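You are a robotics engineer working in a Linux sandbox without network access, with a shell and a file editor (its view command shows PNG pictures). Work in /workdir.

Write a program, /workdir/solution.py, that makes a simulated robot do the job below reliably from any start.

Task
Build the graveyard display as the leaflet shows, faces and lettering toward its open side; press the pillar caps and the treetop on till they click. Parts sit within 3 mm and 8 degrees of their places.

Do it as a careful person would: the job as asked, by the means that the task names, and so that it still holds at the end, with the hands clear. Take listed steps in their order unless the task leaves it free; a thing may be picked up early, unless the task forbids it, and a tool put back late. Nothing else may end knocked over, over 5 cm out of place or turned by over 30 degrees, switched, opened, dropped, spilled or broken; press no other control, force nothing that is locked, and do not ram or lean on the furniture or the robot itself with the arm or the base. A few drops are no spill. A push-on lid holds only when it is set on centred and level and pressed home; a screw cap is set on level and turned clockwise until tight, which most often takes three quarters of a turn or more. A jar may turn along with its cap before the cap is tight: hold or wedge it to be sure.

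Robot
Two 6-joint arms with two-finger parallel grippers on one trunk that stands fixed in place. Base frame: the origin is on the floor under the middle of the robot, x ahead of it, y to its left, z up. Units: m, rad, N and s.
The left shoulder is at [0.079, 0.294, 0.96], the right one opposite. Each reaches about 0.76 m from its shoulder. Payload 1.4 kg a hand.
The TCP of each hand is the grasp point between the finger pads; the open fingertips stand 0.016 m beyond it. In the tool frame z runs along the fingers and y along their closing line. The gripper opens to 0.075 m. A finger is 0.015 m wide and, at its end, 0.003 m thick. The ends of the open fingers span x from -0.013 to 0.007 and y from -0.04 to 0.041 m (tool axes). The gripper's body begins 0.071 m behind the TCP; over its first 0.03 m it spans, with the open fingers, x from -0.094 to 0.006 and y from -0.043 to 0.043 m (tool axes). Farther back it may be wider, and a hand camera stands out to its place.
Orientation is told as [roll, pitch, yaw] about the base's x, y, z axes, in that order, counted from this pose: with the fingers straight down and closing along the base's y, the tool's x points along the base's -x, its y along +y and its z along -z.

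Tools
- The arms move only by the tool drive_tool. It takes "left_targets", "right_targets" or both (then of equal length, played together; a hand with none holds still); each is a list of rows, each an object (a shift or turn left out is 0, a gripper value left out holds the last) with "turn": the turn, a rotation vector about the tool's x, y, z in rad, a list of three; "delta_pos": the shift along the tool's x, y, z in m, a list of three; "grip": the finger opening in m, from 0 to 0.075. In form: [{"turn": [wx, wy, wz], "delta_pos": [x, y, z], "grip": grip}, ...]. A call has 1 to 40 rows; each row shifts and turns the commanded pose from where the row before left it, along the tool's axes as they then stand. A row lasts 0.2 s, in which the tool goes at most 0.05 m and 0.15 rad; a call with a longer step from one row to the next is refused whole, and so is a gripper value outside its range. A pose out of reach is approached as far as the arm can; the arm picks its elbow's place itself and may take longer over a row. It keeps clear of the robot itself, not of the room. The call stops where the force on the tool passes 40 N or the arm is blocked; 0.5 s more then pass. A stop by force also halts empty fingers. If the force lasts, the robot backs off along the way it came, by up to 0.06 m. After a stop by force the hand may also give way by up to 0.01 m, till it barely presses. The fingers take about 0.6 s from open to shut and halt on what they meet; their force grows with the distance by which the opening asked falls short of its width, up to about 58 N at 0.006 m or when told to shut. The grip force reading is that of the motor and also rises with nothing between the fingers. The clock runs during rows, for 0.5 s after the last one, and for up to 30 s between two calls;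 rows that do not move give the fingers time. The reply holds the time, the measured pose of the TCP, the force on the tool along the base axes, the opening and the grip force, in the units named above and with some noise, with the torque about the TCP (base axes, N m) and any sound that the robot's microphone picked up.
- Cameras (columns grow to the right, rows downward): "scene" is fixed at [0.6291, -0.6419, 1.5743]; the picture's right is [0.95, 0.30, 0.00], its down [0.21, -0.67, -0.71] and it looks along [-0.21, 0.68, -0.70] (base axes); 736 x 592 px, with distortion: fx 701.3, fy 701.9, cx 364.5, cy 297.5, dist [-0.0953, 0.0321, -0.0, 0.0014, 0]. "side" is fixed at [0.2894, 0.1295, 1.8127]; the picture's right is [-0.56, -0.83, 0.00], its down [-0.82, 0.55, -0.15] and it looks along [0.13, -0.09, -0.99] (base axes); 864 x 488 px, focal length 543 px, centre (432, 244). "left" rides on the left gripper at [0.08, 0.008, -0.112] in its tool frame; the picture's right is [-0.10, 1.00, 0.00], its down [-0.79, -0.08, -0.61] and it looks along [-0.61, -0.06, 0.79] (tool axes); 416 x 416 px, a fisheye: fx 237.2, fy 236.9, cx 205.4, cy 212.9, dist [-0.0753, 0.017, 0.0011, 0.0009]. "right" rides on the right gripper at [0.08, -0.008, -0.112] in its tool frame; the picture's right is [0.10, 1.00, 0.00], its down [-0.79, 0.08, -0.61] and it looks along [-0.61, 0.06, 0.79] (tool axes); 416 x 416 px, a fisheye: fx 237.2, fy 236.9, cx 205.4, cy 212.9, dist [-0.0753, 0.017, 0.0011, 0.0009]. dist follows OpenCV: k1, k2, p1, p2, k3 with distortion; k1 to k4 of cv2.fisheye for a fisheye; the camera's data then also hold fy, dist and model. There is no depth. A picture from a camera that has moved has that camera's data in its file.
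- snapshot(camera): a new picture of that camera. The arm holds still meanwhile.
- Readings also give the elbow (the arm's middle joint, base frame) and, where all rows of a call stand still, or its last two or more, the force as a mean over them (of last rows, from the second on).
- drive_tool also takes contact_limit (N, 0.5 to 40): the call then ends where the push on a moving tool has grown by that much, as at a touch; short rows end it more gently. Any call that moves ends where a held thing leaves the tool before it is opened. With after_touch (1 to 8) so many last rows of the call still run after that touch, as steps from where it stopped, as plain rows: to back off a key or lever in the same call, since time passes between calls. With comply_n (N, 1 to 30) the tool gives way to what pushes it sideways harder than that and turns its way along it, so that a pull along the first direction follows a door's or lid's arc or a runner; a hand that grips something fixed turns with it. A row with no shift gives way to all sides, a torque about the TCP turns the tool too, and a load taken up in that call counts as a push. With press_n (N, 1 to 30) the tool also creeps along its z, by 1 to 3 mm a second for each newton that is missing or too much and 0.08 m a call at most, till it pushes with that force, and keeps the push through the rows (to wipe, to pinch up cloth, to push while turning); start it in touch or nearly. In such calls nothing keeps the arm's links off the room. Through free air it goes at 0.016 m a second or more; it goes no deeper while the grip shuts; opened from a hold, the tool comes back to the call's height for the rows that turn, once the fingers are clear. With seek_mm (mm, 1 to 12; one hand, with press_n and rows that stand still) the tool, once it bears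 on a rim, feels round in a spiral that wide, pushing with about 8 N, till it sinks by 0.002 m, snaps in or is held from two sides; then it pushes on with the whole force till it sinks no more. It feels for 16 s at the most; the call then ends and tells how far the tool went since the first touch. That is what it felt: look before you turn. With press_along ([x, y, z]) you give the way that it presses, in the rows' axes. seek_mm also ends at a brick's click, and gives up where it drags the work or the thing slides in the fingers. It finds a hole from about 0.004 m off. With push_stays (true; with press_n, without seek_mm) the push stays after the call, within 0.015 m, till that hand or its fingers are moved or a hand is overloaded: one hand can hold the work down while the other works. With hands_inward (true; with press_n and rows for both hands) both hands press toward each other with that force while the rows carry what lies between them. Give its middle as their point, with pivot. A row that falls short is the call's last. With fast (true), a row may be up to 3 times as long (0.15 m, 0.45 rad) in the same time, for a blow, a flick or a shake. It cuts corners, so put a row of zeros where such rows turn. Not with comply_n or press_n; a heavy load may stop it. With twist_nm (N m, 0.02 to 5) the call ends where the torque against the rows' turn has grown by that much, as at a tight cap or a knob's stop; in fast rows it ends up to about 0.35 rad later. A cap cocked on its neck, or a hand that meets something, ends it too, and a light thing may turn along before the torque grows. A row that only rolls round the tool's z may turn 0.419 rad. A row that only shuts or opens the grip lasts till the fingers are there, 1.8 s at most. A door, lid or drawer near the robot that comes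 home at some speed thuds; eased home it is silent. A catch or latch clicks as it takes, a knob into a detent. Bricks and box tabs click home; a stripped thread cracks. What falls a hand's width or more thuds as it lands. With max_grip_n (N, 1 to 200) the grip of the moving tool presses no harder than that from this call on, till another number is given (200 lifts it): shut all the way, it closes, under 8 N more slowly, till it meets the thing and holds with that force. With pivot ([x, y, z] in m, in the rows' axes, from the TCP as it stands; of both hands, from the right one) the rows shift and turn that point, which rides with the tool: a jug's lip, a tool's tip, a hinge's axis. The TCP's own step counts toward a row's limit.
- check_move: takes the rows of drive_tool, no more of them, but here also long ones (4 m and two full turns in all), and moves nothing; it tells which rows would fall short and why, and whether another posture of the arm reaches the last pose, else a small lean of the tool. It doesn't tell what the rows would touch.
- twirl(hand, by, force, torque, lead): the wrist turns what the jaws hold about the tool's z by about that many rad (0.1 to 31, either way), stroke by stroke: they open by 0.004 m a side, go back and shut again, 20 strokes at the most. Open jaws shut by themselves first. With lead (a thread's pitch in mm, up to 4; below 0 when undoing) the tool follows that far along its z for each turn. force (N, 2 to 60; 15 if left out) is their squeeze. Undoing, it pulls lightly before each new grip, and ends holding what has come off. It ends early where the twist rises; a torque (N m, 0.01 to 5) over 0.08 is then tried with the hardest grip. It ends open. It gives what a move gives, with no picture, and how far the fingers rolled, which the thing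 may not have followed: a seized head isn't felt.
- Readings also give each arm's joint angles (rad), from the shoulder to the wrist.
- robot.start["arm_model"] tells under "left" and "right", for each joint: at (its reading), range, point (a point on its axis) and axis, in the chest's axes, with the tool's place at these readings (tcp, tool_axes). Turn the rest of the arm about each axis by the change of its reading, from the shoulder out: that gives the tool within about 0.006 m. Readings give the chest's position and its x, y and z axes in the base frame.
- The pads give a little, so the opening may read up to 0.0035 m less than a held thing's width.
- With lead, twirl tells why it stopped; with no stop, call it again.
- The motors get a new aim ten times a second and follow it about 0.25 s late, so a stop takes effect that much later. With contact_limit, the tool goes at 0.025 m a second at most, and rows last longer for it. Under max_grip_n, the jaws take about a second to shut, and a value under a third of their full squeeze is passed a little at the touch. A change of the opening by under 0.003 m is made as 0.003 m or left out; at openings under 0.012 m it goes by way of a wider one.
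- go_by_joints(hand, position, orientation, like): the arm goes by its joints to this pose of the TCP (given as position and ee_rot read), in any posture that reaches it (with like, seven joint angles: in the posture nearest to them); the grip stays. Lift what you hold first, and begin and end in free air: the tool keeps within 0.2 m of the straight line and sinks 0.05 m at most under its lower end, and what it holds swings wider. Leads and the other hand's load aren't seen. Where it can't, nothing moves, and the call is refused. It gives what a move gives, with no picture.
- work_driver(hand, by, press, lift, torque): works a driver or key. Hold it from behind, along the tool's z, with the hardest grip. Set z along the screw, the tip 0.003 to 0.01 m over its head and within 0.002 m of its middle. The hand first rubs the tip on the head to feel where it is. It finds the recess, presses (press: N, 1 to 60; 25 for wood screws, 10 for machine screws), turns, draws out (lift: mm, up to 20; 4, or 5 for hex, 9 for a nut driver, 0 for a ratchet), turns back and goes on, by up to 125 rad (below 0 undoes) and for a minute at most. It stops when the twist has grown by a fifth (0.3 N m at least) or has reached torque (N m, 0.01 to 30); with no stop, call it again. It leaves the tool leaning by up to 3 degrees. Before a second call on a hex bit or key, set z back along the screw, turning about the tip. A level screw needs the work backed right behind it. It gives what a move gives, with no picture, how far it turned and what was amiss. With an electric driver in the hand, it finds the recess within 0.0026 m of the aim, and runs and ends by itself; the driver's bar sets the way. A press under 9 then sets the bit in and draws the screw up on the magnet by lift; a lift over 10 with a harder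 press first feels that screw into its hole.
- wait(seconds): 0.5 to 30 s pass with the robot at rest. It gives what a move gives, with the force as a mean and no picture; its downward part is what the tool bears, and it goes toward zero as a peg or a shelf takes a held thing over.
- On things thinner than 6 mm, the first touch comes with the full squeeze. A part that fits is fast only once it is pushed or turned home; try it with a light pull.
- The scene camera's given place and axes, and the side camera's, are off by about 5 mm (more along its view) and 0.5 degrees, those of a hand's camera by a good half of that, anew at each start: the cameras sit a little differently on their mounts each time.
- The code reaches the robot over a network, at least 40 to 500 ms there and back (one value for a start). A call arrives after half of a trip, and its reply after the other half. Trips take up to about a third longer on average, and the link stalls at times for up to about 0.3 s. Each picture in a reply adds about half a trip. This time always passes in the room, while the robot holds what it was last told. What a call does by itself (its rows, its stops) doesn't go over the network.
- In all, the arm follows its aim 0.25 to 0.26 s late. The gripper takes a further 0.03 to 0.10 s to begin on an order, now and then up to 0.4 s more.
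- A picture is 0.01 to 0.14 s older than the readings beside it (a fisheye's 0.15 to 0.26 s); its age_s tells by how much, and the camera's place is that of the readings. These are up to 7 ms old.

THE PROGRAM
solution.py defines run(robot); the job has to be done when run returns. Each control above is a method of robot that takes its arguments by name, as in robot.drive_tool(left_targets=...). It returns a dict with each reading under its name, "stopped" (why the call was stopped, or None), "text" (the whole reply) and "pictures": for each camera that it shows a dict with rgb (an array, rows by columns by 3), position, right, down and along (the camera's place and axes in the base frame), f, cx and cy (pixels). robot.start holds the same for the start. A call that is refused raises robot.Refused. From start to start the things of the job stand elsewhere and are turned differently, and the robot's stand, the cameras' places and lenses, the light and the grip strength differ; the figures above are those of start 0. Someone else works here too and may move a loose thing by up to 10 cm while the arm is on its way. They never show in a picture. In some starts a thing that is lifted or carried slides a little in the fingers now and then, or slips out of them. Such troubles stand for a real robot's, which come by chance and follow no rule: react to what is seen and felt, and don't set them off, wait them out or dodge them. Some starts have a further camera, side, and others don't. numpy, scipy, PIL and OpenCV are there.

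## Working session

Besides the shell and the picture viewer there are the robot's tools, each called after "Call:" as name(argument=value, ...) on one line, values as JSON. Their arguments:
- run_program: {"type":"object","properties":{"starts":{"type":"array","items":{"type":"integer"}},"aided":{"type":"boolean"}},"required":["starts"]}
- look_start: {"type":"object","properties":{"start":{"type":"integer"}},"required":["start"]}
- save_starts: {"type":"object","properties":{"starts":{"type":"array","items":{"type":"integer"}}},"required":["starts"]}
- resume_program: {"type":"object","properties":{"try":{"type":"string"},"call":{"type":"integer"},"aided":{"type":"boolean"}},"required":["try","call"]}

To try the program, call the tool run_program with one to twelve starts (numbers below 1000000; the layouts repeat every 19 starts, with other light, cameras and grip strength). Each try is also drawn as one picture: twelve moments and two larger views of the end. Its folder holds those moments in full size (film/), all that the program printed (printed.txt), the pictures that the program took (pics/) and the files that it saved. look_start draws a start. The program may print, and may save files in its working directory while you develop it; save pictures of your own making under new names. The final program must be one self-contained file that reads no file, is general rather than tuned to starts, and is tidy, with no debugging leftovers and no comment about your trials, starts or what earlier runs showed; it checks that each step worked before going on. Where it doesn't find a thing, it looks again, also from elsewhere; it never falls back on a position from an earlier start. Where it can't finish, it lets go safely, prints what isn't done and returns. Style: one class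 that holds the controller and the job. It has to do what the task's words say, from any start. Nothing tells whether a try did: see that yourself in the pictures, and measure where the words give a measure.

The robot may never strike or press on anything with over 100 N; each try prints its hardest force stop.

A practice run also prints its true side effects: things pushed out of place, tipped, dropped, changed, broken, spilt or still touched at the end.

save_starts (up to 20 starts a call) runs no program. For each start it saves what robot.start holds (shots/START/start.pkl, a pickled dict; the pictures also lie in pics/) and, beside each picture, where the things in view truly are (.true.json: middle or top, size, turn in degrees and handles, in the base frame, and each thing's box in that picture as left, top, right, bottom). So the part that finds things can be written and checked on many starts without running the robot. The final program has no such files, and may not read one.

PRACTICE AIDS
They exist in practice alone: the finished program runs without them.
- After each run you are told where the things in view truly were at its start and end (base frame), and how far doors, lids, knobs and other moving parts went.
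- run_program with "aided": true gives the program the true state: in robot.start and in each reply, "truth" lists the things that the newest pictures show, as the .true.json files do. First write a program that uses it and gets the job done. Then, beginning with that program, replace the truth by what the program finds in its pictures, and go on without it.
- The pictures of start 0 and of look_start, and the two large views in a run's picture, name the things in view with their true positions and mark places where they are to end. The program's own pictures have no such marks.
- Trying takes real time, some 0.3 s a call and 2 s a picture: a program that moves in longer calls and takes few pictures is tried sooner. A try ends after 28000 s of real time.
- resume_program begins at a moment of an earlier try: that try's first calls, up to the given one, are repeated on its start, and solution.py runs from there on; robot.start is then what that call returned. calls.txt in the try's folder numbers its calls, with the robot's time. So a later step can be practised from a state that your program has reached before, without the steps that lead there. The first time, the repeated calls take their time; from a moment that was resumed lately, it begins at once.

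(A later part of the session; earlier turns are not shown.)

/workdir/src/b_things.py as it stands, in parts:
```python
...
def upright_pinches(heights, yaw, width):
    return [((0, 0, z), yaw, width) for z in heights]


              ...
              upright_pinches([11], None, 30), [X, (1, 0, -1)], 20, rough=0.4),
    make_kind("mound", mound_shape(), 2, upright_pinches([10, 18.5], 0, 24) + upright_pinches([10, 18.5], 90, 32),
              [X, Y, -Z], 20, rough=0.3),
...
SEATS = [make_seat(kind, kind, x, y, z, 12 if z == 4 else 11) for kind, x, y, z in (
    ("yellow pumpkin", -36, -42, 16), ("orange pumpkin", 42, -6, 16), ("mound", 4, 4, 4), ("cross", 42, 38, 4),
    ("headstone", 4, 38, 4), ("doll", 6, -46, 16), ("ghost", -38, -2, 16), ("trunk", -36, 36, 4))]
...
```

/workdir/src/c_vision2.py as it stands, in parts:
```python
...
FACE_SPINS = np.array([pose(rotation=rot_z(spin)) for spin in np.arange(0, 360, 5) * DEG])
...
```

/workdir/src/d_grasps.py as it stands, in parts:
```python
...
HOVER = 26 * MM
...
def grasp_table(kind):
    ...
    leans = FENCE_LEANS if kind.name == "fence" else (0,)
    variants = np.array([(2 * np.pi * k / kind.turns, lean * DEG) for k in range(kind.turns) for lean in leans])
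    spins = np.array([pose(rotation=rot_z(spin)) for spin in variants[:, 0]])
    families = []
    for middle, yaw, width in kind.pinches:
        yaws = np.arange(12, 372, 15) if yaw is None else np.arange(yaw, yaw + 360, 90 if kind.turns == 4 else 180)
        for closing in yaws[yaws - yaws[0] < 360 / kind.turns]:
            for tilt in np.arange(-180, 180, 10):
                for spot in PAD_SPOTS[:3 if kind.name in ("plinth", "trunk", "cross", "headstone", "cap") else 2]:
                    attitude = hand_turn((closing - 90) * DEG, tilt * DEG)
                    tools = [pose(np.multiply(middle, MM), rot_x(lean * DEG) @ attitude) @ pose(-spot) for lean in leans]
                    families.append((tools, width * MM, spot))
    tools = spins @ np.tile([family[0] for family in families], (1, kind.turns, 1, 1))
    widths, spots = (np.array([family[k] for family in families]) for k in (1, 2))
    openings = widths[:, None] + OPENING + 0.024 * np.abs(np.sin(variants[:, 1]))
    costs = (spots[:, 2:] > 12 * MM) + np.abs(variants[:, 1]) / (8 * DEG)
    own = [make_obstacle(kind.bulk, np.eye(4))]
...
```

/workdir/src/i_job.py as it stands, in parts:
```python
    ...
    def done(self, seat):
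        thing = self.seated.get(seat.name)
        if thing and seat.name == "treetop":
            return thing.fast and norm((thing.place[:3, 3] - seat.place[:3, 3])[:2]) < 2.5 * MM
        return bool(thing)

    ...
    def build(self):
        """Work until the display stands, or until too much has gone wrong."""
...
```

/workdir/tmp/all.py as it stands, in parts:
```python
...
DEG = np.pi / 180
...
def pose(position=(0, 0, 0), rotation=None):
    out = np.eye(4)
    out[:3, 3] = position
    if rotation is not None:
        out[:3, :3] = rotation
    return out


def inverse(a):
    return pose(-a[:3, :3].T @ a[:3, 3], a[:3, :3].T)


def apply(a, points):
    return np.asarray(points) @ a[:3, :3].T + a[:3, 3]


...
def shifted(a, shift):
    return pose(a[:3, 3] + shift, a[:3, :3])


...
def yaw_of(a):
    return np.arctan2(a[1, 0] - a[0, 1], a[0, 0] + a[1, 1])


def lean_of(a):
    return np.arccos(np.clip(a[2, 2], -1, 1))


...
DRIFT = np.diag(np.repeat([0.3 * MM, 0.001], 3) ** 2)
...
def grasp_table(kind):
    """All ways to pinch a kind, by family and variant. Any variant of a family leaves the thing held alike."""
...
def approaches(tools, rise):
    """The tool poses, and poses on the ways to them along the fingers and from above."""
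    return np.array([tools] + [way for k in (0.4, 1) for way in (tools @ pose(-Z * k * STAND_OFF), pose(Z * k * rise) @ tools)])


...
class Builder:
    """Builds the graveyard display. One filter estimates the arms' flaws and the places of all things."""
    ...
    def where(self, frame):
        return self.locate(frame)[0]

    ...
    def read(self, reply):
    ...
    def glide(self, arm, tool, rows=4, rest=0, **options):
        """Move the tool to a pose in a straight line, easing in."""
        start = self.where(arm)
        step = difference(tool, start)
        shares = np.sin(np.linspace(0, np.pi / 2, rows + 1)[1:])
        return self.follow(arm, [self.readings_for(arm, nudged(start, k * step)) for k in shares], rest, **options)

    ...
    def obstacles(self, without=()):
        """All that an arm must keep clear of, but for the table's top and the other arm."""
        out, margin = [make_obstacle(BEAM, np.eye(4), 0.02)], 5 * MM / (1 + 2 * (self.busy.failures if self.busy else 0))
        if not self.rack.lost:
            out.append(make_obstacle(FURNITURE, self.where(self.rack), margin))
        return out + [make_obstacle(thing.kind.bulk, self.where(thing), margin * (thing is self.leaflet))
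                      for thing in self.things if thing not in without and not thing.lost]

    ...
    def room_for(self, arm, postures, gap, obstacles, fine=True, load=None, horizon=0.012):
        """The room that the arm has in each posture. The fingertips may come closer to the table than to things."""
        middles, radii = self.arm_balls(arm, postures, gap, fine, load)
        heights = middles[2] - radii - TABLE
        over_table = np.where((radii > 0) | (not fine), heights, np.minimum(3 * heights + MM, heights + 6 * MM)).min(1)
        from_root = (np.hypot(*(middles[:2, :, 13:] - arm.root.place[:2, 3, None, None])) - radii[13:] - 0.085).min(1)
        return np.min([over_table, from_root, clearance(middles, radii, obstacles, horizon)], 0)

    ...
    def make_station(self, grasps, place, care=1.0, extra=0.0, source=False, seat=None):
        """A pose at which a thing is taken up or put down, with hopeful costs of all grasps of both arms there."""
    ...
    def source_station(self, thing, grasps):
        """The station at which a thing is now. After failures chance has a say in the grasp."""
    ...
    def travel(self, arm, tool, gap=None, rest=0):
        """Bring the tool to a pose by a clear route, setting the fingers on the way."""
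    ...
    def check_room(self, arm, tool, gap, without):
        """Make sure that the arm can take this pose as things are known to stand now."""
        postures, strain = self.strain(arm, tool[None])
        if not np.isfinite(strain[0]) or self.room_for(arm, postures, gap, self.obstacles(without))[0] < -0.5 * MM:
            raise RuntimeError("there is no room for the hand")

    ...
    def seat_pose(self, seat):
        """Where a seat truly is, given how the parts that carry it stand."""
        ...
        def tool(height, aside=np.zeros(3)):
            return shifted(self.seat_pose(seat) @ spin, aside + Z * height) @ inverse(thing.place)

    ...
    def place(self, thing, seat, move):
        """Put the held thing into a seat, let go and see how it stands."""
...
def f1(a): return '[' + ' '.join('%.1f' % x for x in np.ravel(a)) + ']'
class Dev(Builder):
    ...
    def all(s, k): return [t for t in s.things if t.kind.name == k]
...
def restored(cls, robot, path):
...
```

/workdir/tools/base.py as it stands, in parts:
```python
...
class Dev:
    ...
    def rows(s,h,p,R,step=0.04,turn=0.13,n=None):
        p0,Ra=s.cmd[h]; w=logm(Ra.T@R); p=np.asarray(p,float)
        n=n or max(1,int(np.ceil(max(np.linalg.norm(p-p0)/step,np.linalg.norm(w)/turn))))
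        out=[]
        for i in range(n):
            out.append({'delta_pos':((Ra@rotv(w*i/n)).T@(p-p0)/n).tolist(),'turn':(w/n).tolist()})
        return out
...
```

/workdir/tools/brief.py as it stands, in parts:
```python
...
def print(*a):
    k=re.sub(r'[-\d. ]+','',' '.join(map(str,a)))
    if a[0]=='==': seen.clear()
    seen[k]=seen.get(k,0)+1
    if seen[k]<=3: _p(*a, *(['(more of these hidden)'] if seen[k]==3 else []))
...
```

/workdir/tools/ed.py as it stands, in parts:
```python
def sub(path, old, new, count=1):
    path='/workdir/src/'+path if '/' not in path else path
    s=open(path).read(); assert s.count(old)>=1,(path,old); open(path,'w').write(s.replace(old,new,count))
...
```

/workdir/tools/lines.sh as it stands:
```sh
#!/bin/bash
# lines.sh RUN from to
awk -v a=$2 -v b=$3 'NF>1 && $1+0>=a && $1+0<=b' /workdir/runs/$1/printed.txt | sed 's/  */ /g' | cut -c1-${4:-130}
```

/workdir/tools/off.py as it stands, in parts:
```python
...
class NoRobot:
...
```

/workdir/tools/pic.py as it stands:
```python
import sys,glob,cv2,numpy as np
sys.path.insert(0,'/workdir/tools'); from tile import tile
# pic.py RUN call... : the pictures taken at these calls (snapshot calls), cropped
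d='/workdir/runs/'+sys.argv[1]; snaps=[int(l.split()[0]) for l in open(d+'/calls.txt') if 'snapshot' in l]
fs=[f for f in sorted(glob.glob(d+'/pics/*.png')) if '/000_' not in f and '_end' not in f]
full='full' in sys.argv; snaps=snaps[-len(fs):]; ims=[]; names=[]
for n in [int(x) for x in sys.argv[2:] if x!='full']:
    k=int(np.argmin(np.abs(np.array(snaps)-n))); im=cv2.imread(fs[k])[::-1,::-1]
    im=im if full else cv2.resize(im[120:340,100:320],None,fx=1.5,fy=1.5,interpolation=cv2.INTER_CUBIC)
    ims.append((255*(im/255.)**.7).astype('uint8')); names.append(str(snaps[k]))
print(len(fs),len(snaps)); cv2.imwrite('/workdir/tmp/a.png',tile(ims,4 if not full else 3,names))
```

Call:
run_program(starts=[0,1,2,5,9,13], aided=true)

```text
start 0: the program ran to its end; ended at 1665 s after 830 calls; force stops 0; side effects: none; picture: runs/037_start0/film.png
truly, at the start (base frame, m): display plinth middle [0.567, 0.063, 0.753], turned -90.0 degrees; stone pillar middle [0.355, 0.227, 0.772], turned 8.0 degrees; stone pillar middle [0.445, 0.305, 0.772], turned 159.0 degrees; stone pillar middle [0.509, 0.186, 0.772], turned 110.0 degrees; stone pillar middle [0.401, 0.273, 0.772], turned 6.0 degrees; fence panel middle [0.635, 0.255, 0.766], turned -90.0 degrees; fence panel middle [0.597, 0.255, 0.766], turned -90.0 degrees; fence panel middle [0.559, 0.255, 0.766], turned -90.0 degrees; headstone middle [0.524, -0.148, 0.767], turned -7.0 degrees; stone cross middle [0.6, -0.141, 0.773], turned -90.0 degrees; tree trunk middle [0.6, -0.195, 0.78], turned -90.0 degrees; moss mound middle [0.517, -0.09, 0.753], turned -38.0 degrees; orange model pumpkin middle [0.456, -0.201, 0.755], turned -29.0 degrees; yellow model pumpkin middle [0.404, 0.213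, 0.752], turned -120.0 degrees; model ghost middle [0.388, -0.084, 0.76], turned -57.0 degrees; tiny doll middle [0.715, -0.146, 0.762], turned -45.0 degrees
truly, at the end (base frame, m): display plinth middle [0.497, 0.019, 0.753], turned -102.0 degrees; stone pillar middle [0.444, 0.1, 0.776], turned -12.0 degrees; stone pillar middle [0.549, -0.062, 0.776], turned 168.0 degrees; stone pillar middle [0.416, -0.034, 0.776], turned -12.0 degrees; stone pillar middle [0.578, 0.072, 0.776], turned -12.0 degrees; fence panel middle [0.556, 0.254, 0.766], turned -90.0 degrees; fence panel middle [0.594, 0.255, 0.766], turned -90.0 degrees; fence panel middle [0.563, 0.004, 0.778], turned -102.0 degrees; headstone middle [0.533, 0.008, 0.771], turned -102.0 degrees; stone cross middle [0.526, -0.03, 0.773], turned -102.0 degrees; tree trunk middle [0.539, 0.047, 0.779], turned -58.0 degrees; moss mound middle [0.5, 0.015, 0.757], turned -102.0 degrees; orange model pumpkin middle [0.482, -0.02, 0.771], turned 2.0 degrees; yellow model pumpkin middle [0.463, 0.063, 0.768], turned 169.0 degrees; model ghost middle [0.503, 0.057, 0.776], turned -103.0 degrees; tiny doll middle [0.448, 0.024, 0.778], turned -102.0 degrees

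start 1: the program ran to its end; ended at 416 s after 152 calls; force stops 0; side effects: none; picture: runs/037_start1/film.png
truly, at the start (base frame, m): display plinth middle [0.456, 0.021, 0.753], turned -91.0 degrees; stone pillar middle [0.563, 0.245, 0.772], turned 86.0 degrees; stone pillar middle [0.279, 0.262, 0.772], turned -115.0 degrees; stone pillar middle [0.284, 0.193, 0.772], turned 37.0 degrees; stone pillar middle [0.339, 0.22, 0.772], turned 169.0 degrees; fence panel middle [0.535, 0.205, 0.766], turned -90.0 degrees; fence panel middle [0.497, 0.205, 0.766], turned -90.0 degrees; fence panel middle [0.459, 0.205, 0.766], turned -90.0 degrees; headstone middle [0.567, -0.131, 0.767], turned 146.0 degrees; stone cross middle [0.5, -0.191, 0.773], turned -90.0 degrees; tree trunk middle [0.5, -0.245, 0.78], turned -90.0 degrees; moss mound middle [0.275, -0.075, 0.753], turned -167.0 degrees; orange model pumpkin middle [0.354, -0.195, 0.755], turned -104.0 degrees; yellow model pumpkin middle [0.636, -0.271, 0.752], turned 127.0 degrees; model ghost middle [0.391, -0.1, 0.76], turned 51.0 degrees; tiny doll middle [0.3, -0.212, 0.762], turned 9.0 degrees
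truly, at the end (base frame, m): display plinth middle [0.455, 0.021, 0.753], turned -91.0 degrees; stone pillar middle [0.563, 0.245, 0.772], turned 86.0 degrees; stone pillar middle [0.279, 0.262, 0.772], turned -115.0 degrees; stone pillar middle [0.284, 0.193, 0.772], turned 37.0 degrees; stone pillar middle [0.339, 0.22, 0.772], turned 169.0 degrees; fence panel middle [0.535, 0.205, 0.766], turned -90.0 degrees; fence panel middle [0.497, 0.205, 0.766], turned -90.0 degrees; fence panel middle [0.459, 0.205, 0.766], turned -90.0 degrees; headstone middle [0.567, -0.131, 0.767], turned 146.0 degrees; stone cross middle [0.5, -0.191, 0.773], turned -90.0 degrees; tree trunk middle [0.3, -0.145, 0.776], turned -74.0 degrees; moss mound middle [0.391, 0.186, 0.753], turned -89.0 degrees; orange model pumpkin middle [0.449, -0.02, 0.771], turned 66.0 degrees; yellow model pumpkin middle [0.414, 0.057, 0.768], turned 58.0 degrees; model ghost middle [0.391, -0.1, 0.76], turned 51.0 degrees; tiny doll middle [0.3, -0.212, 0.762], turned 9.0 degrees

start 2: the program ran to its end; ended at 395 s after 176 calls; force stops 0; side effects: none; picture: runs/037_start2/film.png
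truly, at the start (base frame, m): display plinth middle [0.498, 0.115, 0.753], turned -92.0 degrees; stone pillar middle [0.278, 0.394, 0.772], turned 77.0 degrees; stone pillar middle [0.293, 0.256, 0.772], turned 135.0 degrees; stone pillar middle [0.368, 0.201, 0.772], turned -70.0 degrees; stone pillar middle [0.356, 0.293, 0.772], turned 171.0 degrees; fence panel middle [0.535, 0.305, 0.766], turned -90.0 degrees; fence panel middle [0.497, 0.305, 0.766], turned -90.0 degrees; fence panel middle [0.459, 0.305, 0.766], turned -90.0 degrees; headstone middle [0.546, -0.015, 0.745], turned -30.0 degrees; stone cross middle [0.5, -0.091, 0.773], turned -90.0 degrees; tree trunk middle [0.5, -0.145, 0.78], turned -90.0 degrees; moss mound middle [0.307, 0.011, 0.753], turned -82.0 degrees; orange model pumpkin middle [0.304, 0.173, 0.755], turned -43.0 degrees; yellow model pumpkin middle [0.308, 0.062, 0.752], turned -43.0 degrees; model ghost middle [0.361, 0.032, 0.76], turned 139.0 degrees; tiny doll middle [0.287, -0.097, 0.762], turned 135.0 degrees
truly, at the end (base frame, m): display plinth middle [0.498, 0.114, 0.753], turned -92.0 degrees; stone pillar middle [0.278, 0.394, 0.772], turned 77.0 degrees; stone pillar middle [0.293, 0.256, 0.772], turned 135.0 degrees; stone pillar middle [0.368, 0.201, 0.772], turned -70.0 degrees; stone pillar middle [0.356, 0.293, 0.772], turned 171.0 degrees; fence panel middle [0.535, 0.305, 0.766], turned -90.0 degrees; fence panel middle [0.497, 0.305, 0.766], turned -90.0 degrees; fence panel middle [0.459, 0.305, 0.766], turned -90.0 degrees; headstone middle [0.546, -0.015, 0.745], turned -30.0 degrees; stone cross middle [0.58, 0.062, 0.761], turned -77.0 degrees; tree trunk middle [0.5, -0.145, 0.78], turned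 -90.0 degrees; moss mound middle [0.502, 0.111, 0.757], turned -92.0 degrees; orange model pumpkin middle [0.49, 0.073, 0.771], turned 7.0 degrees; yellow model pumpkin middle [0.458, 0.152, 0.768], turned 97.0 degrees; model ghost middle [0.361, 0.032, 0.76], turned 139.0 degrees; tiny doll middle [0.287, -0.097, 0.762], turned 135.0 degrees

start 5: the program ran to its end; ended at 651 s after 264 calls; force stops 0; side effects: none; picture: runs/037_start5/film.png
truly, at the start (base frame, m): display plinth middle [0.589, 0.019, 0.753], turned -84.0 degrees; stone pillar middle [0.446, 0.264, 0.772], turned 17.0 degrees; stone pillar middle [0.463, 0.009, 0.772], turned -19.0 degrees; stone pillar middle [0.461, 0.156, 0.772], turned 29.0 degrees; stone pillar middle [0.429, 0.196, 0.772], turned -172.0 degrees; fence panel middle [0.635, 0.205, 0.766], turned -90.0 degrees; fence panel middle [0.597, 0.205, 0.766], turned -90.0 degrees; fence panel middle [0.559, 0.205, 0.766], turned -90.0 degrees; headstone middle [0.712, -0.264, 0.767], turned -148.0 degrees; stone cross middle [0.6, -0.191, 0.773], turned -90.0 degrees; tree trunk middle [0.6, -0.245, 0.78], turned -90.0 degrees; moss mound middle [0.458, -0.101, 0.753], turned 85.0 degrees; orange model pumpkin middle [0.39, -0.07, 0.755], turned 146.0 degrees; yellow model pumpkin middle [0.485, -0.268, 0.752], turned -168.0 degrees; model ghost middle [0.658, -0.222, 0.76], turned -119.0 degrees; tiny doll middle [0.655, -0.303, 0.762], turned -24.0 degrees
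truly, at the end (base frame, m): display plinth middle [0.45, 0.022, 0.753], turned -82.0 degrees; stone pillar middle [0.446, 0.264, 0.772], turned 17.0 degrees; stone pillar middle [0.491, 0.217, 0.772], turned -2.0 degrees; stone pillar middle [0.461, 0.156, 0.772], turned 29.0 degrees; stone pillar middle [0.429, 0.196, 0.772], turned -172.0 degrees; fence panel middle [0.635, 0.205, 0.766], turned -90.0 degrees; fence panel middle [0.597, 0.205, 0.766], turned -90.0 degrees; fence panel middle [0.559, 0.205, 0.766], turned -90.0 degrees; headstone middle [0.712, -0.264, 0.767], turned -148.0 degrees; stone cross middle [0.493, -0.014, 0.773], turned -82.0 degrees; tree trunk middle [0.6, -0.245, 0.78], turned -90.0 degrees; moss mound middle [0.454, 0.019, 0.757], turned -82.0 degrees; orange model pumpkin middle [0.449, -0.02, 0.771], turned 133.0 degrees; yellow model pumpkin middle [0.404, 0.053, 0.768], turned 42.0 degrees; model ghost middle [0.658, -0.222, 0.76], turned -119.0 degrees; tiny doll middle [0.655, -0.303, 0.762], turned -24.0 degrees

start 9: the program ran to its end; ended at 1382 s after 600 calls; force stops 0; side effects: none; picture: runs/037_start9/film.png
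truly, at the start (base frame, m): display plinth middle [0.615, 0.004, 0.753], turned -85.0 degrees; stone pillar middle [0.442, 0.208, 0.772], turned 154.0 degrees; stone pillar middle [0.534, 0.183, 0.772], turned 24.0 degrees; stone pillar middle [0.804, 0.235, 0.772], turned 28.0 degrees; stone pillar middle [0.491, 0.225, 0.772], turned -103.0 degrees; fence panel middle [0.685, 0.205, 0.766], turned -90.0 degrees; fence panel middle [0.647, 0.205, 0.766], turned -90.0 degrees; fence panel middle [0.609, 0.205, 0.766], turned -90.0 degrees; headstone middle [0.492, 0.065, 0.767], turned -175.0 degrees; stone cross middle [0.65, -0.191, 0.773], turned -90.0 degrees; tree trunk middle [0.65, -0.245, 0.78], turned -90.0 degrees; moss mound middle [0.531, -0.196, 0.753], turned -41.0 degrees; orange model pumpkin middle [0.438, -0.261, 0.755], turned -95.0 degrees; yellow model pumpkin middle [0.439, -0.032, 0.752], turned -13.0 degrees; model ghost middle [0.493, -0.012, 0.76], turned 170.0 degrees; tiny doll middle [0.569, -0.251, 0.762], turned -30.0 degrees
truly, at the end (base frame, m): display plinth middle [0.488, 0.01, 0.753], turned -83.0 degrees; stone pillar middle [0.548, 0.086, 0.776], turned -173.0 degrees; stone pillar middle [0.412, 0.07, 0.776], turned 7.0 degrees; stone pillar middle [0.804, 0.235, 0.772], turned 28.0 degrees; stone pillar middle [0.564, -0.049, 0.776], turned -83.0 degrees; fence panel middle [0.685, 0.205, 0.766], turned -90.0 degrees; fence panel middle [0.647, 0.205, 0.766], turned -90.0 degrees; fence panel middle [0.609, 0.205, 0.766], turned -90.0 degrees; headstone middle [0.526, 0.011, 0.771], turned -83.0 degrees; stone cross middle [0.53, -0.026, 0.773], turned -83.0 degrees; tree trunk middle [0.519, 0.05, 0.779], turned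 -40.0 degrees; moss mound middle [0.492, 0.007, 0.757], turned -83.0 degrees; orange model pumpkin middle [0.487, -0.031, 0.771], turned 112.0 degrees; yellow model pumpkin middle [0.442, 0.042, 0.768], turned 164.0 degrees; model ghost middle [0.481, 0.048, 0.776], turned -84.0 degrees; tiny doll middle [0.441, -0.001, 0.778], turned -83.0 degrees

start 13: the program ran to its end; ended at 252 s after 79 calls; force stops 0; side effects: none; picture: runs/037_start13/film.png
truly, at the start (base frame, m): display plinth middle [0.376, 0.064, 0.753], turned -86.0 degrees; stone pillar middle [0.293, 0.188, 0.772], turned -106.0 degrees; stone pillar middle [0.313, 0.292, 0.772], turned 161.0 degrees; stone pillar middle [0.544, 0.345, 0.772], turned -51.0 degrees; stone pillar middle [0.59, 0.304, 0.772], turned 29.0 degrees; fence panel middle [0.485, 0.255, 0.766], turned -90.0 degrees; fence panel middle [0.447, 0.255, 0.766], turned -90.0 degrees; fence panel middle [0.409, 0.255, 0.766], turned -90.0 degrees; headstone middle [0.375, -0.125, 0.767], turned 29.0 degrees; stone cross middle [0.45, -0.141, 0.773], turned -90.0 degrees; tree trunk middle [0.45, -0.195, 0.78], turned -90.0 degrees; moss mound middle [0.235, 0.027, 0.753], turned -140.0 degrees; orange model pumpkin middle [0.294, -0.089, 0.755], turned -107.0 degrees; yellow model pumpkin middle [0.509, -0.147, 0.752], turned 106.0 degrees; model ghost middle [0.363, -0.236, 0.76], turned -176.0 degrees; tiny doll middle [0.354, -0.168, 0.762], turned -3.0 degrees
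truly, at the end (base frame, m): display plinth middle [0.376, 0.064, 0.753], turned -86.0 degrees; stone pillar middle [0.293, 0.188, 0.772], turned -106.0 degrees; stone pillar middle [0.313, 0.292, 0.772], turned 161.0 degrees; stone pillar middle [0.544, 0.345, 0.772], turned -51.0 degrees; stone pillar middle [0.59, 0.304, 0.772], turned 29.0 degrees; fence panel middle [0.485, 0.255, 0.766], turned -90.0 degrees; fence panel middle [0.447, 0.255, 0.766], turned -90.0 degrees; fence panel middle [0.409, 0.255, 0.766], turned -90.0 degrees; headstone middle [0.375, -0.125, 0.767], turned 29.0 degrees; stone cross middle [0.45, -0.141, 0.773], turned -90.0 degrees; tree trunk middle [0.45, -0.195, 0.78], turned -90.0 degrees; moss mound middle [0.235, 0.027, 0.753], turned -140.0 degrees; orange model pumpkin middle [0.372, 0.022, 0.771], turned 120.0 degrees; yellow model pumpkin middle [0.332, 0.097, 0.768], turned -48.0 degrees; model ghost middle [0.363, -0.236, 0.76], turned -176.0 degrees; tiny doll middle [0.354, -0.168, 0.762], turned -3.0 degrees
```

```bash
cd /workdir; python tools/brief.py 037 0 | cut -c1-140
```

```text
== 037_start0
185 PLAN t412 headstone [399.2 -173.9] right cost 1.0 to headstone tilts 20 20 w10 z42 lean False
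   213 TROUBLE no way to move the doll 
214 PLAN t464 doll [714.8 -147.9] right cost 5.3 to [426.1 177.8] tilts 50 50 w22 z15 lean False
   216 TROUBLE there is no room for the hand 
218 PLAN t474 doll [714.8 -148.7] right cost 6.1 to [399.8 -181.5] tilts 50 50 w22 z16 lean False
   226 TROUBLE the doll is not held as it should be 
400 PLAN t836 front right pillar [512.4 185.3] left cost 0.7 to front right pillar tilts 10 10 w18 z37 lean False
   414 TROUBLE the fingers do not get to the pillar 
463 PLAN t950 left fence [601.4 253.5] left cost 1.8 to left fence tilts 13 10 w4 z38 lean True
   477 TROUBLE the fingers do not get to the fence 
477 PLAN t974 left fence [639.6 252.9] left cost 2.9 to left fence tilts 24 20 w4 z38 lean True
   577 TROUBLE the fence does not go in 
577 PLAN t1158 left fence [462.3 97.3] left cost 0.5 to left fence tilts 24 20 w4 z38 lean True (more of these hidden)
   670 TROUBLE the fence does not go in 
671 PLAN t1324 aside fence [469.0 94.8] left cost 0.9 to slot 1 tilts 25 20 w4 z38 lean True
   673 TROUBLE there is no room for the hand 
   763 TROUBLE the fence does not go in  (more of these hidden)
764 PLAN t1505 aside fence [475.1 91.6] left cost 0.9 to slot 1 tilts 24 20 w4 z38 lean True
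   765 ! None ['left hand out of reach, approached as far as the arm can: row 34 (row 34: joint 4 at its end (1 is at the shoulder); short b
   765 TROUBLE the arm did not get through 
   767 TROUBLE the plinth is not where it was 
768 PLAN t1524 aside fence [473.8 93.1] left cost 0.9 to slot 1 tilts 24 20 w4 z38 lean True (more of these hidden)
   769 ! None ['left hand out of reach, approached as far as the arm can: row 35 (row 35: joint 4 at its end (1 is at the shoulder); short b
   769 TROUBLE the arm did not get through 
   806 TROUBLE the pillar is not where it was 
   808 ! None ['left hand out of reach, approached as far as the arm can: row 31 (row 31: joint 4 at its end (1 is at the shoulder); short b
   808 TROUBLE the arm did not get through  (more of these hidden)
   816 TROUBLE there is no room for the hand  (more of these hidden)
   825 TROUBLE no clear route 
   825 TROUBLE no clear route 
   825 TROUBLE no clear route  (more of these hidden)
   826 ! stopped in row 8 (left hand): the force on the tool changed by as much as was asked; the commanded pose now lies on the row's line,
   Not done: back left pillar, left fence, right fence, back left cap, back right cap, front left cap, front right cap, treetop. 
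   830 END t 1664.5 cpu 110 mem 595 plans 47
== 037_start1
   36 TROUBLE no way to move the yellow pumpkin 
   36 TROUBLE no way to move the yellow pumpkin 
   36 TROUBLE no way to move the yellow pumpkin  (more of these hidden)
50 PLAN t169 yellow pumpkin [641.2 -282.4] right cost 19.7 to [336.9 -89.8] tilts 30 30 w23 z8 lean False
   59 TROUBLE no clear route 
129 PLAN t334 mound [400.4 179.7] left cost 5.7 to mound tilts 0 0 w32 z18 lean False
   139 TROUBLE there is no room for the hand 
140 PLAN t357 mound [462.2 9.8] left cost 13.8 to mound tilts 1 0 w32 z18 lean False
   142 TROUBLE there is no room for the hand 
143 PLAN t362 aside mound [458.9 14.3] left cost 0.1 to [400.9 178.7] tilts 2 0 w32 z18 lean False
   149 TROUBLE no way to move the mound 
   151 TROUBLE no way to move the mound 
   151 TROUBLE no way to move the mound  (more of these hidden)
   Not done: mound, cross, headstone, doll, ghost, trunk, back left pillar, back right pillar, front left pillar, front right pillar, back f
   152 END t 416.1 cpu 133 mem 255 plans 9
== 037_start13
56 PLAN t169 orange pumpkin [293.4 -86.9] right cost 0.8 to orange pumpkin tilts 0 0 w30 z11 lean False
   76 TROUBLE no way to move the mound 
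   78 TROUBLE no way to move the mound 
   78 TROUBLE no way to move the mound  (more of these hidden)
   Not done: mound, cross, headstone, doll, ghost, trunk, back left pillar, back right pillar, front left pillar, front right pillar, back f
   79 END t 252.3 cpu 189 mem 247 plans 2
== 037_start2
68 PLAN t177 orange pumpkin [301.6 179.0] left cost 0.9 to orange pumpkin tilts 0 0 w30 z11 lean False
   70 TROUBLE the orange pumpkin is not where it was 
118 PLAN t277 cross [502.2 -82.4] left cost 1.4 to cross tilts 40 40 w28 z42 lean False
   168 TROUBLE the cross is not where it was 
   174 TROUBLE no way to move the cross 
   175 TROUBLE no way to move the cross 
   175 TROUBLE no way to move the cross  (more of these hidden)
   Not done: cross, headstone, doll, ghost, trunk, back left pillar, back right pillar, front left pillar, front right pillar, back fence, l
   176 END t 395.4 cpu 54 mem 247 plans 5
== 037_start5
65 PLAN t195 aside cap [457.7 117.6] left cost 0.8 to [386.2 254.0] tilts 0 0 w23 z7 lean False
   73 TROUBLE no clear route 
80 PLAN t229 aside cap [428.3 65.4] left cost 0.8 to [386.0 254.2] tilts 0 0 w23 z7 lean False
   89 TROUBLE no clear route 
179 PLAN t444 mound [457.8 -91.6] left cost 7.2 to [385.7 254.2] tilts 30 30 w24 z18 lean False
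   188 TROUBLE no clear route  (more of these hidden)
189 PLAN t473 mound [455.7 -90.8] left cost 6.8 to [385.7 254.2] tilts 29 30 w24 z18 lean False
189 PLAN t473 aside mound [455.7 -90.8] left cost 0.3 to [385.7 254.2] tilts 29 30 w24 z18 lean False
195 PLAN t494 mound [382.4 253.6] left cost 5.5 to mound tilts 0 0 w32 z18 lean False
240 PLAN t582 cross [601.4 -179.3] right cost 1.0 to cross tilts 30 30 w28 z42 lean False
   263 TROUBLE no way to move the headstone 
   263 TROUBLE no way to move the headstone 
   263 TROUBLE no way to move the headstone  (more of these hidden)
   Not done: headstone, doll, ghost, trunk, back left pillar, back right pillar, front left pillar, front right pillar, back fence, left fen
   264 END t 651.3 cpu 74 mem 249 plans 17
== 037_start9
176 PLAN t459 mound [531.5 -200.4] right cost 9.6 to mound tilts 0 0 w32 z18 lean False
   194 TROUBLE there is no room for the hand 
195 PLAN t497 mound [492.9 -0.4] right cost 9.9 to mound tilts 0 0 w32 z18 lean False
   197 TROUBLE there is no room for the hand 
204 PLAN t518 mound [481.0 -249.1] right cost 11.0 to mound tilts 0 0 w32 z18 lean False (more of these hidden)
   215 TROUBLE there is no room for the hand  (more of these hidden)
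469 PLAN t1100 trunk [650.3 -250.6] right cost 1.4 to trunk tilts 30 30 w14 z54 lean False
529 PLAN t1232 back left pillar [442.5 205.2] left cost 0.9 to back left pillar tilts 20 20 w18 z49 lean False
   537 TROUBLE no clear route 
578 PLAN t1332 front left pillar [534.4 179.0] left cost 0.6 to front left pillar tilts 10 10 w18 z37 lean False
   598 TROUBLE no way to move the pillar 
   599 TROUBLE no way to move the pillar 
   599 TROUBLE no way to move the pillar  (more of these hidden)
   Not done: front right pillar, back fence, left fence, right fence, back left cap, back right cap, front left cap, front right cap, treeto
   600 END t 1381.5 cpu 92 mem 592 plans 33
```

```bash
cd /workdir && cat > tools/dry.py <<'E'
exec(open('/workdir/tools/off.py').read())
os.chdir('/workdir/tmp/out')
class Dry(Dev):
    quiet=True
    def follow(s,arm,path,rest=0,free=True,**o):
        arm.angles=arm.command=path[-1]; s.robot.n+=1
        if o.get('grip') is not None: arm.gap=o['grip']
        return {'stopped':None}
    def send(s,arm,commands,grip=None,**o):
        if grip is not None: arm.gap=grip or s.width
    def pinch(s,thing,move): s.width=move.width; Builder.pinch(s,thing,move)
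    def snapshot(s,arm): return None
    def track(s,*a): return True
    def track_held(s,*a): pass
    def watch_plinth(s,v): return True
    def notice_gaps(s,v): pass
    def inspect(s,t):
        if t.signs[36]>t.signs[0]+.3 and t.kind.name=='headstone': t.place=t.place@FACE_SPINS[36]
        t.faced=True
    def audit(s): pass
    def search(s,t): t.searches+=1
    def keep(s,tag): pass
    def click(s,*a): return True
    def insert(s,thing,seat,move):
        arm=move.arm; goal=s.seat_pose(seat)@pose(rotation=s.seat_pose(seat)[:3,:3].T@(move.tool@inverse(move.held))[:3,:3])@inverse(thing.place)
        s.travel(arm,shifted(goal,Z*(seat.depth+HOVER))); s.check_room(arm,goal,move.width,[thing]); s.glide(arm,goal); thing.fast=seat.kind.name=='cap'
    def note(s,what,*a):
        if what=='trouble':
            s.log.append(a[0]+':'+(s.busy.kind.name if s.busy else ''))
            if len(s.log)>s.stop: raise KeyboardInterrupt
        if what=='plan': s.costs.append((a[1],a[2].cost))
        if what in('plan','trouble','drag','handle','fork') and not s.quiet: Dev.note(s,what,*a)
def dry(run,n=None,quiet=True,stop=8,go=True):
    fs=sorted(glob.glob(f'/workdir/runs/{run}/state_*.pkl')); f=[x for x in fs if int(x[-8:-4])>=25][0] if n is None else [x for x in fs if int(x[-8:-4])<=n][-1]
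    s=restored(Dry,NoRobot(),f); s.quiet,s.log,s.costs,s.stop,s.surveyed=quiet,[],[],stop,True
    for a in s.arms: a.doubt=DRIFT
    for t in s.things: t.failures=0 if n is None else t.failures
    if not go: return s
    t0=time.process_time()
    try: s.build()
    except KeyboardInterrupt: print('gave up at',next(x.name for x in SEATS if not s.done(x)))
    print(run,'moves',len(s.costs),'drags',s.drags,'cpu %.0f'%(time.process_time()-t0),dict(Counter(s.log)),[(n,round(float(c))) for n,c in s.costs if c>4],flush=True)
    return s
RUNS={0:'037_start0',1:'037_start1',2:'037_start2',5:'037_start5',7:'033_start7',9:'037_start9',13:'037_start13',15:'033_start15'}
if __name__=='__main__' and 'dry.py' in sys.argv[0]:
    for k in [int(x) for x in sys.argv[1:] if x!='v'] or RUNS: dry(RUNS[k],quiet='v' not in sys.argv)
E
PYTHONPATH=tools python - <<'E'
from ed import *
sub('src/d_grasps.py','''PAD_SPOTS[:3 if kind.name in ("plinth", "trunk", "cross", "headstone", "cap") else 2]''','''PAD_SPOTS[:2 if kind.name in ("fence", "treetop") else 3]''')
sub('src/b_things.py','''upright_pinches([10, 18.5], 0, 24) + upright_pinches([10, 18.5], 90, 32)''','''upright_pinches([10, 19.5], 0, 24) + upright_pinches([10, 19.5], 90, 32)''')
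E
(python tools/dry.py 0 1 2 5 > tmp/d1.txt 2>&1 &  python tools/dry.py 7 9 13 15 > tmp/d2.txt 2>&1; wait); cat tmp/d1.txt tmp/d2.txt | cut -c1-400
```

```text
gave up at doll
037_start0 moves 7 drags 1 cpu 10 {'no clear route:treetop': 1, 'no doll is to be found:': 8} []
gave up at treetop
037_start1 moves 22 drags 0 cpu 73 {'no way to move the yellow pumpkin:yellow pumpkin': 1, 'no clear route:fence': 1, 'no clear route:cap': 1, 'no way to move the treetop:treetop': 6} [('yellow pumpkin', 6), ('mound', 4)]
gave up at back right cap
037_start2 moves 19 drags 0 cpu 61 {'no way to move the cap:cap': 9} [('headstone', 22), ('headstone', 11), ('headstone', 7)]
gave up at headstone
037_start5 moves 9 drags 1 cpu 21 {'no clear route:cap': 1, 'no clear route:plinth': 1, 'no way to move the headstone:headstone': 7} []
gave up at cross
033_start7 moves 10 drags 1 cpu 15 {'no clear route:cap': 2, 'no way to move the cross:cross': 7} []
gave up at front right pillar
037_start9 moves 17 drags 1 cpu 26 {'no way to move the pillar:pillar': 9} [('headstone', 5)]
gave up at mound
037_start13 moves 2 drags 0 cpu 102 {'no way to move the mound:mound': 9} []
gave up at treetop
033_start15 moves 22 drags 1 cpu 21 {'no treetop is to be found:': 9} [('yellow pumpkin', 7), ('right fence', 4), ('front left cap', 9), ('front right cap', 4)]
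```

```bash
cd /workdir && cat >> tools/dry.py <<'E'
def why(s,t,st=None,top=6):
    g=grasp_table(t.kind); st=st or s.source_station(t,g); obs=s.obstacles([t]); names=['beam','furn']+[x.kind.name for x in s.things if x is not t and not x.lost]
    print(t.kind.name,f1(st.place[:3,3]*1e3),'up',f1(st.place[2,:3]),'yaw %.0f'%(yaw_of(st.place)/DEG),'hopeful',np.isfinite(st.costs).sum((1,2)))
    for i,arm in enumerate(s.arms):
        I=np.argwhere(np.isfinite(st.costs[i])); I=I[s.chance.permutation(len(I))[:400]]; rows=[]
        for f,v in I:
            T=st.place@g.tools[f,v]; P,strain=s.strain(arm,approaches(T[None],st.rise)[:,0]); rows.append((s.room_for(arm,P,g.openings[f,v],obs).min()-9*np.isinf(strain.max()),f,v,T,P,strain))
        rows.sort(key=lambda r:-r[0]); seen=set()
        for r,f,v,T,P,strain in rows:
            k=(round(lean_of(T),1),round(np.arctan2(T[1,2],T[0,2]),1))
            if k in seen or len(seen)>=top: continue
            seen.add(k); own=s.room_for(arm,P,g.openings[f,v],[])
            print('  ',arm.name,'tilt %.0f bear %.0f z%.0f'%(180-lean_of(T)/DEG,np.arctan2(T[1,2],T[0,2])/DEG,apply(g.held[f,v],g.spots[f])[2]*1e3),'strain %.1f %.1f'%(strain[0],strain.max()),'tab %.1f'%(own.min()*1e3),[(n,round(float(q.min())*1e3),int(q.argmin())) for n,o in zip(names,obs) for q in [s.room_for(arm,P,g.openings[f,v],[o])] if q.min()<min(own.min()-1e-4,.003)][:3])
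E
cat > tmp/t80.py <<'E'
exec(open('/workdir/tools/dry.py').read())
for k,name,far in ((5,'headstone',0),(7,'cross',0),(9,'pillar',1),(13,'mound',0)):
    s=dry(RUNS[k],stop=2 if k in(5,7) else 0); t=max(s.all(name),key=lambda t:s.where(t)[0,3]); t.failures=3; s.busy=t; why(s,t)
    if k==13: why(s,t,s.make_station(grasp_table(t.kind),s.seat_pose(SEATS[2]),seat=SEATS[2]))
E
python tmp/t80.py 2>&1 | cut -c1-170
```

```text
gave up at headstone
037_start5 moves 9 drags 1 cpu 17 {'no clear route:cap': 1, 'no clear route:plinth': 1, 'no way to move the headstone:headstone': 1} []
headstone [716.1 -250.4 740.0] up [0.0 0.0 1.0] yaw -147 hopeful [0 9]
   right tilt 50 bear 33 z28 strain 0.6 0.7 tab 12.0 [('furn', -4, 4)]
   right tilt 60 bear 33 z42 strain 0.4 0.4 tab 10.1 [('furn', -7, 1)]
gave up at cross
033_start7 moves 10 drags 1 cpu 13 {'no clear route:cap': 2, 'no way to move the cross:cross': 1} []
cross [775.1 -136.6 744.0] up [0.0 0.0 1.0] yaw -45 hopeful [0 0]
gave up at front right pillar
037_start9 moves 17 drags 1 cpu 26 {'no way to move the pillar:pillar': 1} [('headstone', 5)]
pillar [805.9 230.5 740.0] up [0.0 0.0 1.0] yaw 113 hopeful [0 0]
gave up at mound
037_start13 moves 2 drags 0 cpu 5 {'no way to move the mound:mound': 1} []
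mound [234.5 29.7 740.0] up [0.0 0.0 1.0] yaw 39 hopeful [141 125]
   left tilt 40 bear -141 z20 strain 0.3 0.3 tab 12.0 [('beam', 0, 4), ('plinth', -3, 0), ('yellow pumpkin', -8, 0)]
   left tilt 30 bear -141 z10 strain 0.3 0.3 tab 11.7 [('beam', -10, 0), ('yellow pumpkin', -4, 0), ('cap', 2, 0)]
   left tilt 20 bear 129 z19 strain 0.4 0.6 tab 12.0 [('beam', -14, 0)]
   left tilt 20 bear -141 z19 strain 0.3 0.3 tab 12.0 [('beam', -19, 0)]
   left tilt 10 bear 129 z19 strain 0.3 0.4 tab 12.0 [('beam', -28, 0)]
   left tilt 10 bear -141 z19 strain 0.3 0.3 tab 12.0 [('beam', -28, 0)]
   right tilt 40 bear 129 z20 strain 0.3 0.3 tab 12.0 [('beam', 1, 4)]
   right tilt 30 bear 129 z20 strain 0.3 0.3 tab 12.0 [('beam', -10, 0)]
   right tilt 50 bear 129 z20 strain 0.3 0.3 tab 12.0 [('beam', -15, 0), ('headstone', -2, 3)]
   right tilt 20 bear -141 z19 strain 0.6 7.7 tab 12.0 [('beam', -19, 0)]
   right tilt 20 bear 129 z19 strain 0.3 0.3 tab 12.0 [('beam', -19, 0)]
   right tilt 10 bear -141 z19 strain 0.4 0.5 tab 12.0 [('beam', -28, 0)]
mound [380.1 62.5 744.0] up [0.0 0.0 1.0] yaw -86 hopeful [99 72]
   left tilt 0 bear 0 z20 strain 0.3 0.4 tab 12.0 []
   left tilt 10 bear 94 z19 strain 0.4 0.5 tab 12.0 []
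   left tilt 10 bear -86 z20 strain 0.3 0.3 tab 12.0 []
   left tilt 20 bear -86 z19 strain 0.2 0.3 tab 12.0 []
   left tilt 10 bear -176 z19 strain 0.4 0.5 tab 12.0 []
   left tilt 30 bear -86 z20 strain 0.2 0.2 tab 12.0 [('plinth', 3, 0)]
   right tilt 0 bear 0 z20 strain 0.8 1.2 tab 12.0 []
   right tilt 10 bear 94 z20 strain 0.4 0.5 tab 12.0 []
   right tilt 20 bear 94 z19 strain 0.3 0.4 tab 12.0 []
   right tilt 30 bear 94 z20 strain 0.3 0.3 tab 12.0 [('plinth', 3, 0)]
   right tilt 10 bear 4 z20 strain 0.4 0.5 tab 12.0 [('orange pumpkin', 3, 0)]
   right tilt 20 bear 4 z19 strain 0.3 0.4 tab 12.0 [('orange pumpkin', 2, 0)]
```

```bash
cd /workdir && tools/lines.sh 037_start0 440 530 130 | grep -v "plinth q\|pillar q" | head -75; python tools/pic.py 037_start0 465 479 486 488 491 full
```

```text
441 fence q0.47 s3.5 b0.37 err[4.0 -1.9 0.0]
442 landed [0.9 -0.2 -0.2 -0.0 -0.1 -0.0] [3.2 -0.2 0.0]
443 landed [-0.7 0.3 0.6 0.1 -0.3 0.2] [0.0 1.5 0.6]
444 landed [4.2 0.4 2.8 0.1 -1.0 0.5] [-0.4 -0.6 1.2]
446 landed [-1.9 0.6 0.4 -0.0 -0.3 0.2] [0.2 0.5 0.5]
447 landed [-1.0 -0.2 -1.3 -0.0 -0.1 0.2] [0.4 -0.8 1.1]
448 landed [-1.0 -0.4 -0.6 -0.1 -0.2 0.1] [0.5 0.6 0.7]
449 grip 2.9 of 4.0, 58.0 N
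451 fence q0.42 s2.6 b0.67 err[3.1 -1.1 0.0] held [10.5 0.0 38.1]
453 fence q0.42 s2.4 b0.75 err[1.6 -0.6 -0.4] held [9.3 -0.7 38.6]
455 hover [-0.0 -1.3 7.8] aside [0.0 0.0] F -0.53
456 fence q0.38 s1.8 b0.74 err[-0.7 -3.1 0.1] held [9.3 -0.5 38.7]
458 hover [0.1 1.1 1.1] aside [0.0 0.0] F -0.2
459 try [-2.4 2.2 -9.7] aside [0.0 0.0] F 0.3
460 down [0.1 0.1 -0.5] aside [0.0 0.0] F 2.9
463 fence q0.31 s1.4 b0.61 err[0.6 -2.4 0.0]
463 PLACED back fence [-0.3 0.6 -0.1 0.0 -1.2 -0.4] True
463 PLAN t950 cpu75 left fence [601.4 253.5] left cost 1.8 to left fence tilts 13 10 w4 z38 lean True
465 fence q0.48 s1.5 b0.64 err[4.7 -2.5 0.0]
466 landed [-1.3 0.7 0.7 0.2 0.2 0.3] [0.8 -0.1 0.8]
467 landed [-3.4 0.2 -10.1 0.1 1.0 0.0] [-1.4 0.1 0.0]
468 landed [2.6 -0.8 -4.8 -0.2 -0.4 -0.1] [1.2 -0.1 0.5]
470 landed [-4.2 -1.6 2.4 -0.1 0.5 0.1] [-4.0 -0.1 0.7]
471 landed [-0.3 0.6 -5.8 -0.1 0.1 -0.2] [2.0 0.2 -0.5]
472 landed [1.7 1.3 6.6 0.0 -0.2 0.2] [-0.4 -0.9 1.1]
474 landed [-2.9 1.7 -13.8 0.1 1.2 0.3] [2.1 0.8 0.4]
475 landed [-0.8 1.3 -2.0 0.0 0.4 0.2] [-0.9 1.4 0.3]
476 landed [5.0 1.0 6.3 -0.2 -1.3 -0.0] [-0.4 -0.1 1.5]
477 TROUBLE the fingers do not get to the fence
477 PLAN t974 cpu76 left fence [639.6 252.9] left cost 2.9 to left fence tilts 24 20 w4 z38 lean True
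479 fence q0.49 s0.6 b0.12 err[4.8 -3.1 0.0]
480 landed [-2.3 1.0 -3.8 0.0 0.5 -0.0] [0.3 0.4 -0.2]
481 landed [5.8 1.0 3.8 0.1 -0.7 0.0] [-3.1 0.5 0.4]
482 landed [0.4 0.7 -1.0 -0.0 0.3 0.2] [-1.0 0.8 1.4]
483 grip 4.5 of 4.0, 3.6 N
484 leaned 3.80 791.19
486 fence q0.45 s1.6 b0.47 err[3.7 -2.0 3.1] held [10.8 -0.0 43.3]
488 fence q0.41 s4.3 b0.70 err[3.3 -1.0 5.1] held [11.9 0.0 41.4]
490 hover [-2.3 1.7 5.1] aside [0.0 0.0] F -0.05
491 fence q0.37 s3.7 b0.68 err[2.6 -0.4 4.7] held [12.9 0.1 41.0]
493 hover [0.5 -0.9 1.8] aside [0.0 0.0] F 0.7
494 try [-0.3 -0.6 -8.9] aside [0.0 0.0] F 0.7
495 down [1.6 0.9 10.2] aside [0.0 0.0] F 11.3
499 hover [-0.7 -0.3 1.2] aside [0.0 0.2] F 0.1
500 try [0.8 -0.7 -3.7] aside [0.0 0.2] F 3.6
501 down [8.4 -2.1 16.1] aside [0.0 0.2] F 10.1
504 hover [0.5 0.3 1.1] aside [0.2 0.2] F 0.1
505 try [1.9 -0.6 -4.1] aside [0.2 0.2] F 2.9
506 down [11.1 -4.5 24.1] aside [0.2 0.2] F 14.2
509 hover [-1.3 0.8 1.1] aside [-0.5 0.5] F 0.8
510 try [-1.7 1.0 -8.9] aside [-0.5 0.5] F 0.1
511 down [11.7 -6.8 24.3] aside [-0.5 0.5] F 15.0
514 hover [0.2 0.1 1.6] aside [0.0 0.5] F -0.1
515 try [0.4 0.4 -8.4] aside [0.0 0.5] F 0.6
516 down [15.5 -7.4 24.4] aside [0.0 0.5] F 11.7
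520 hover [-1.0 0.2 7.5] aside [-1.0 0.0] F -0.12
521 fence q0.36 s3.7 b0.72 err[17.0 0.5 2.2] held [13.9 0.2 40.9]
523 hover [0.4 -0.5 1.4] aside [0.2 0.0] F 0.1
524 try [-0.9 -0.1 -8.2] aside [0.2 0.0] F 0.8
525 down [11.8 -5.8 27.8] aside [0.2 0.0] F 16.1
528 hover [2.0 0.3 0.8] aside [0.5 0.2] F -0.7
529 try [-0.3 1.0 -8.4] aside [0.5 0.2] F 0.6
530 down [13.5 -8.1 22.2] aside [0.5 0.2] F 12.9
138 138
```

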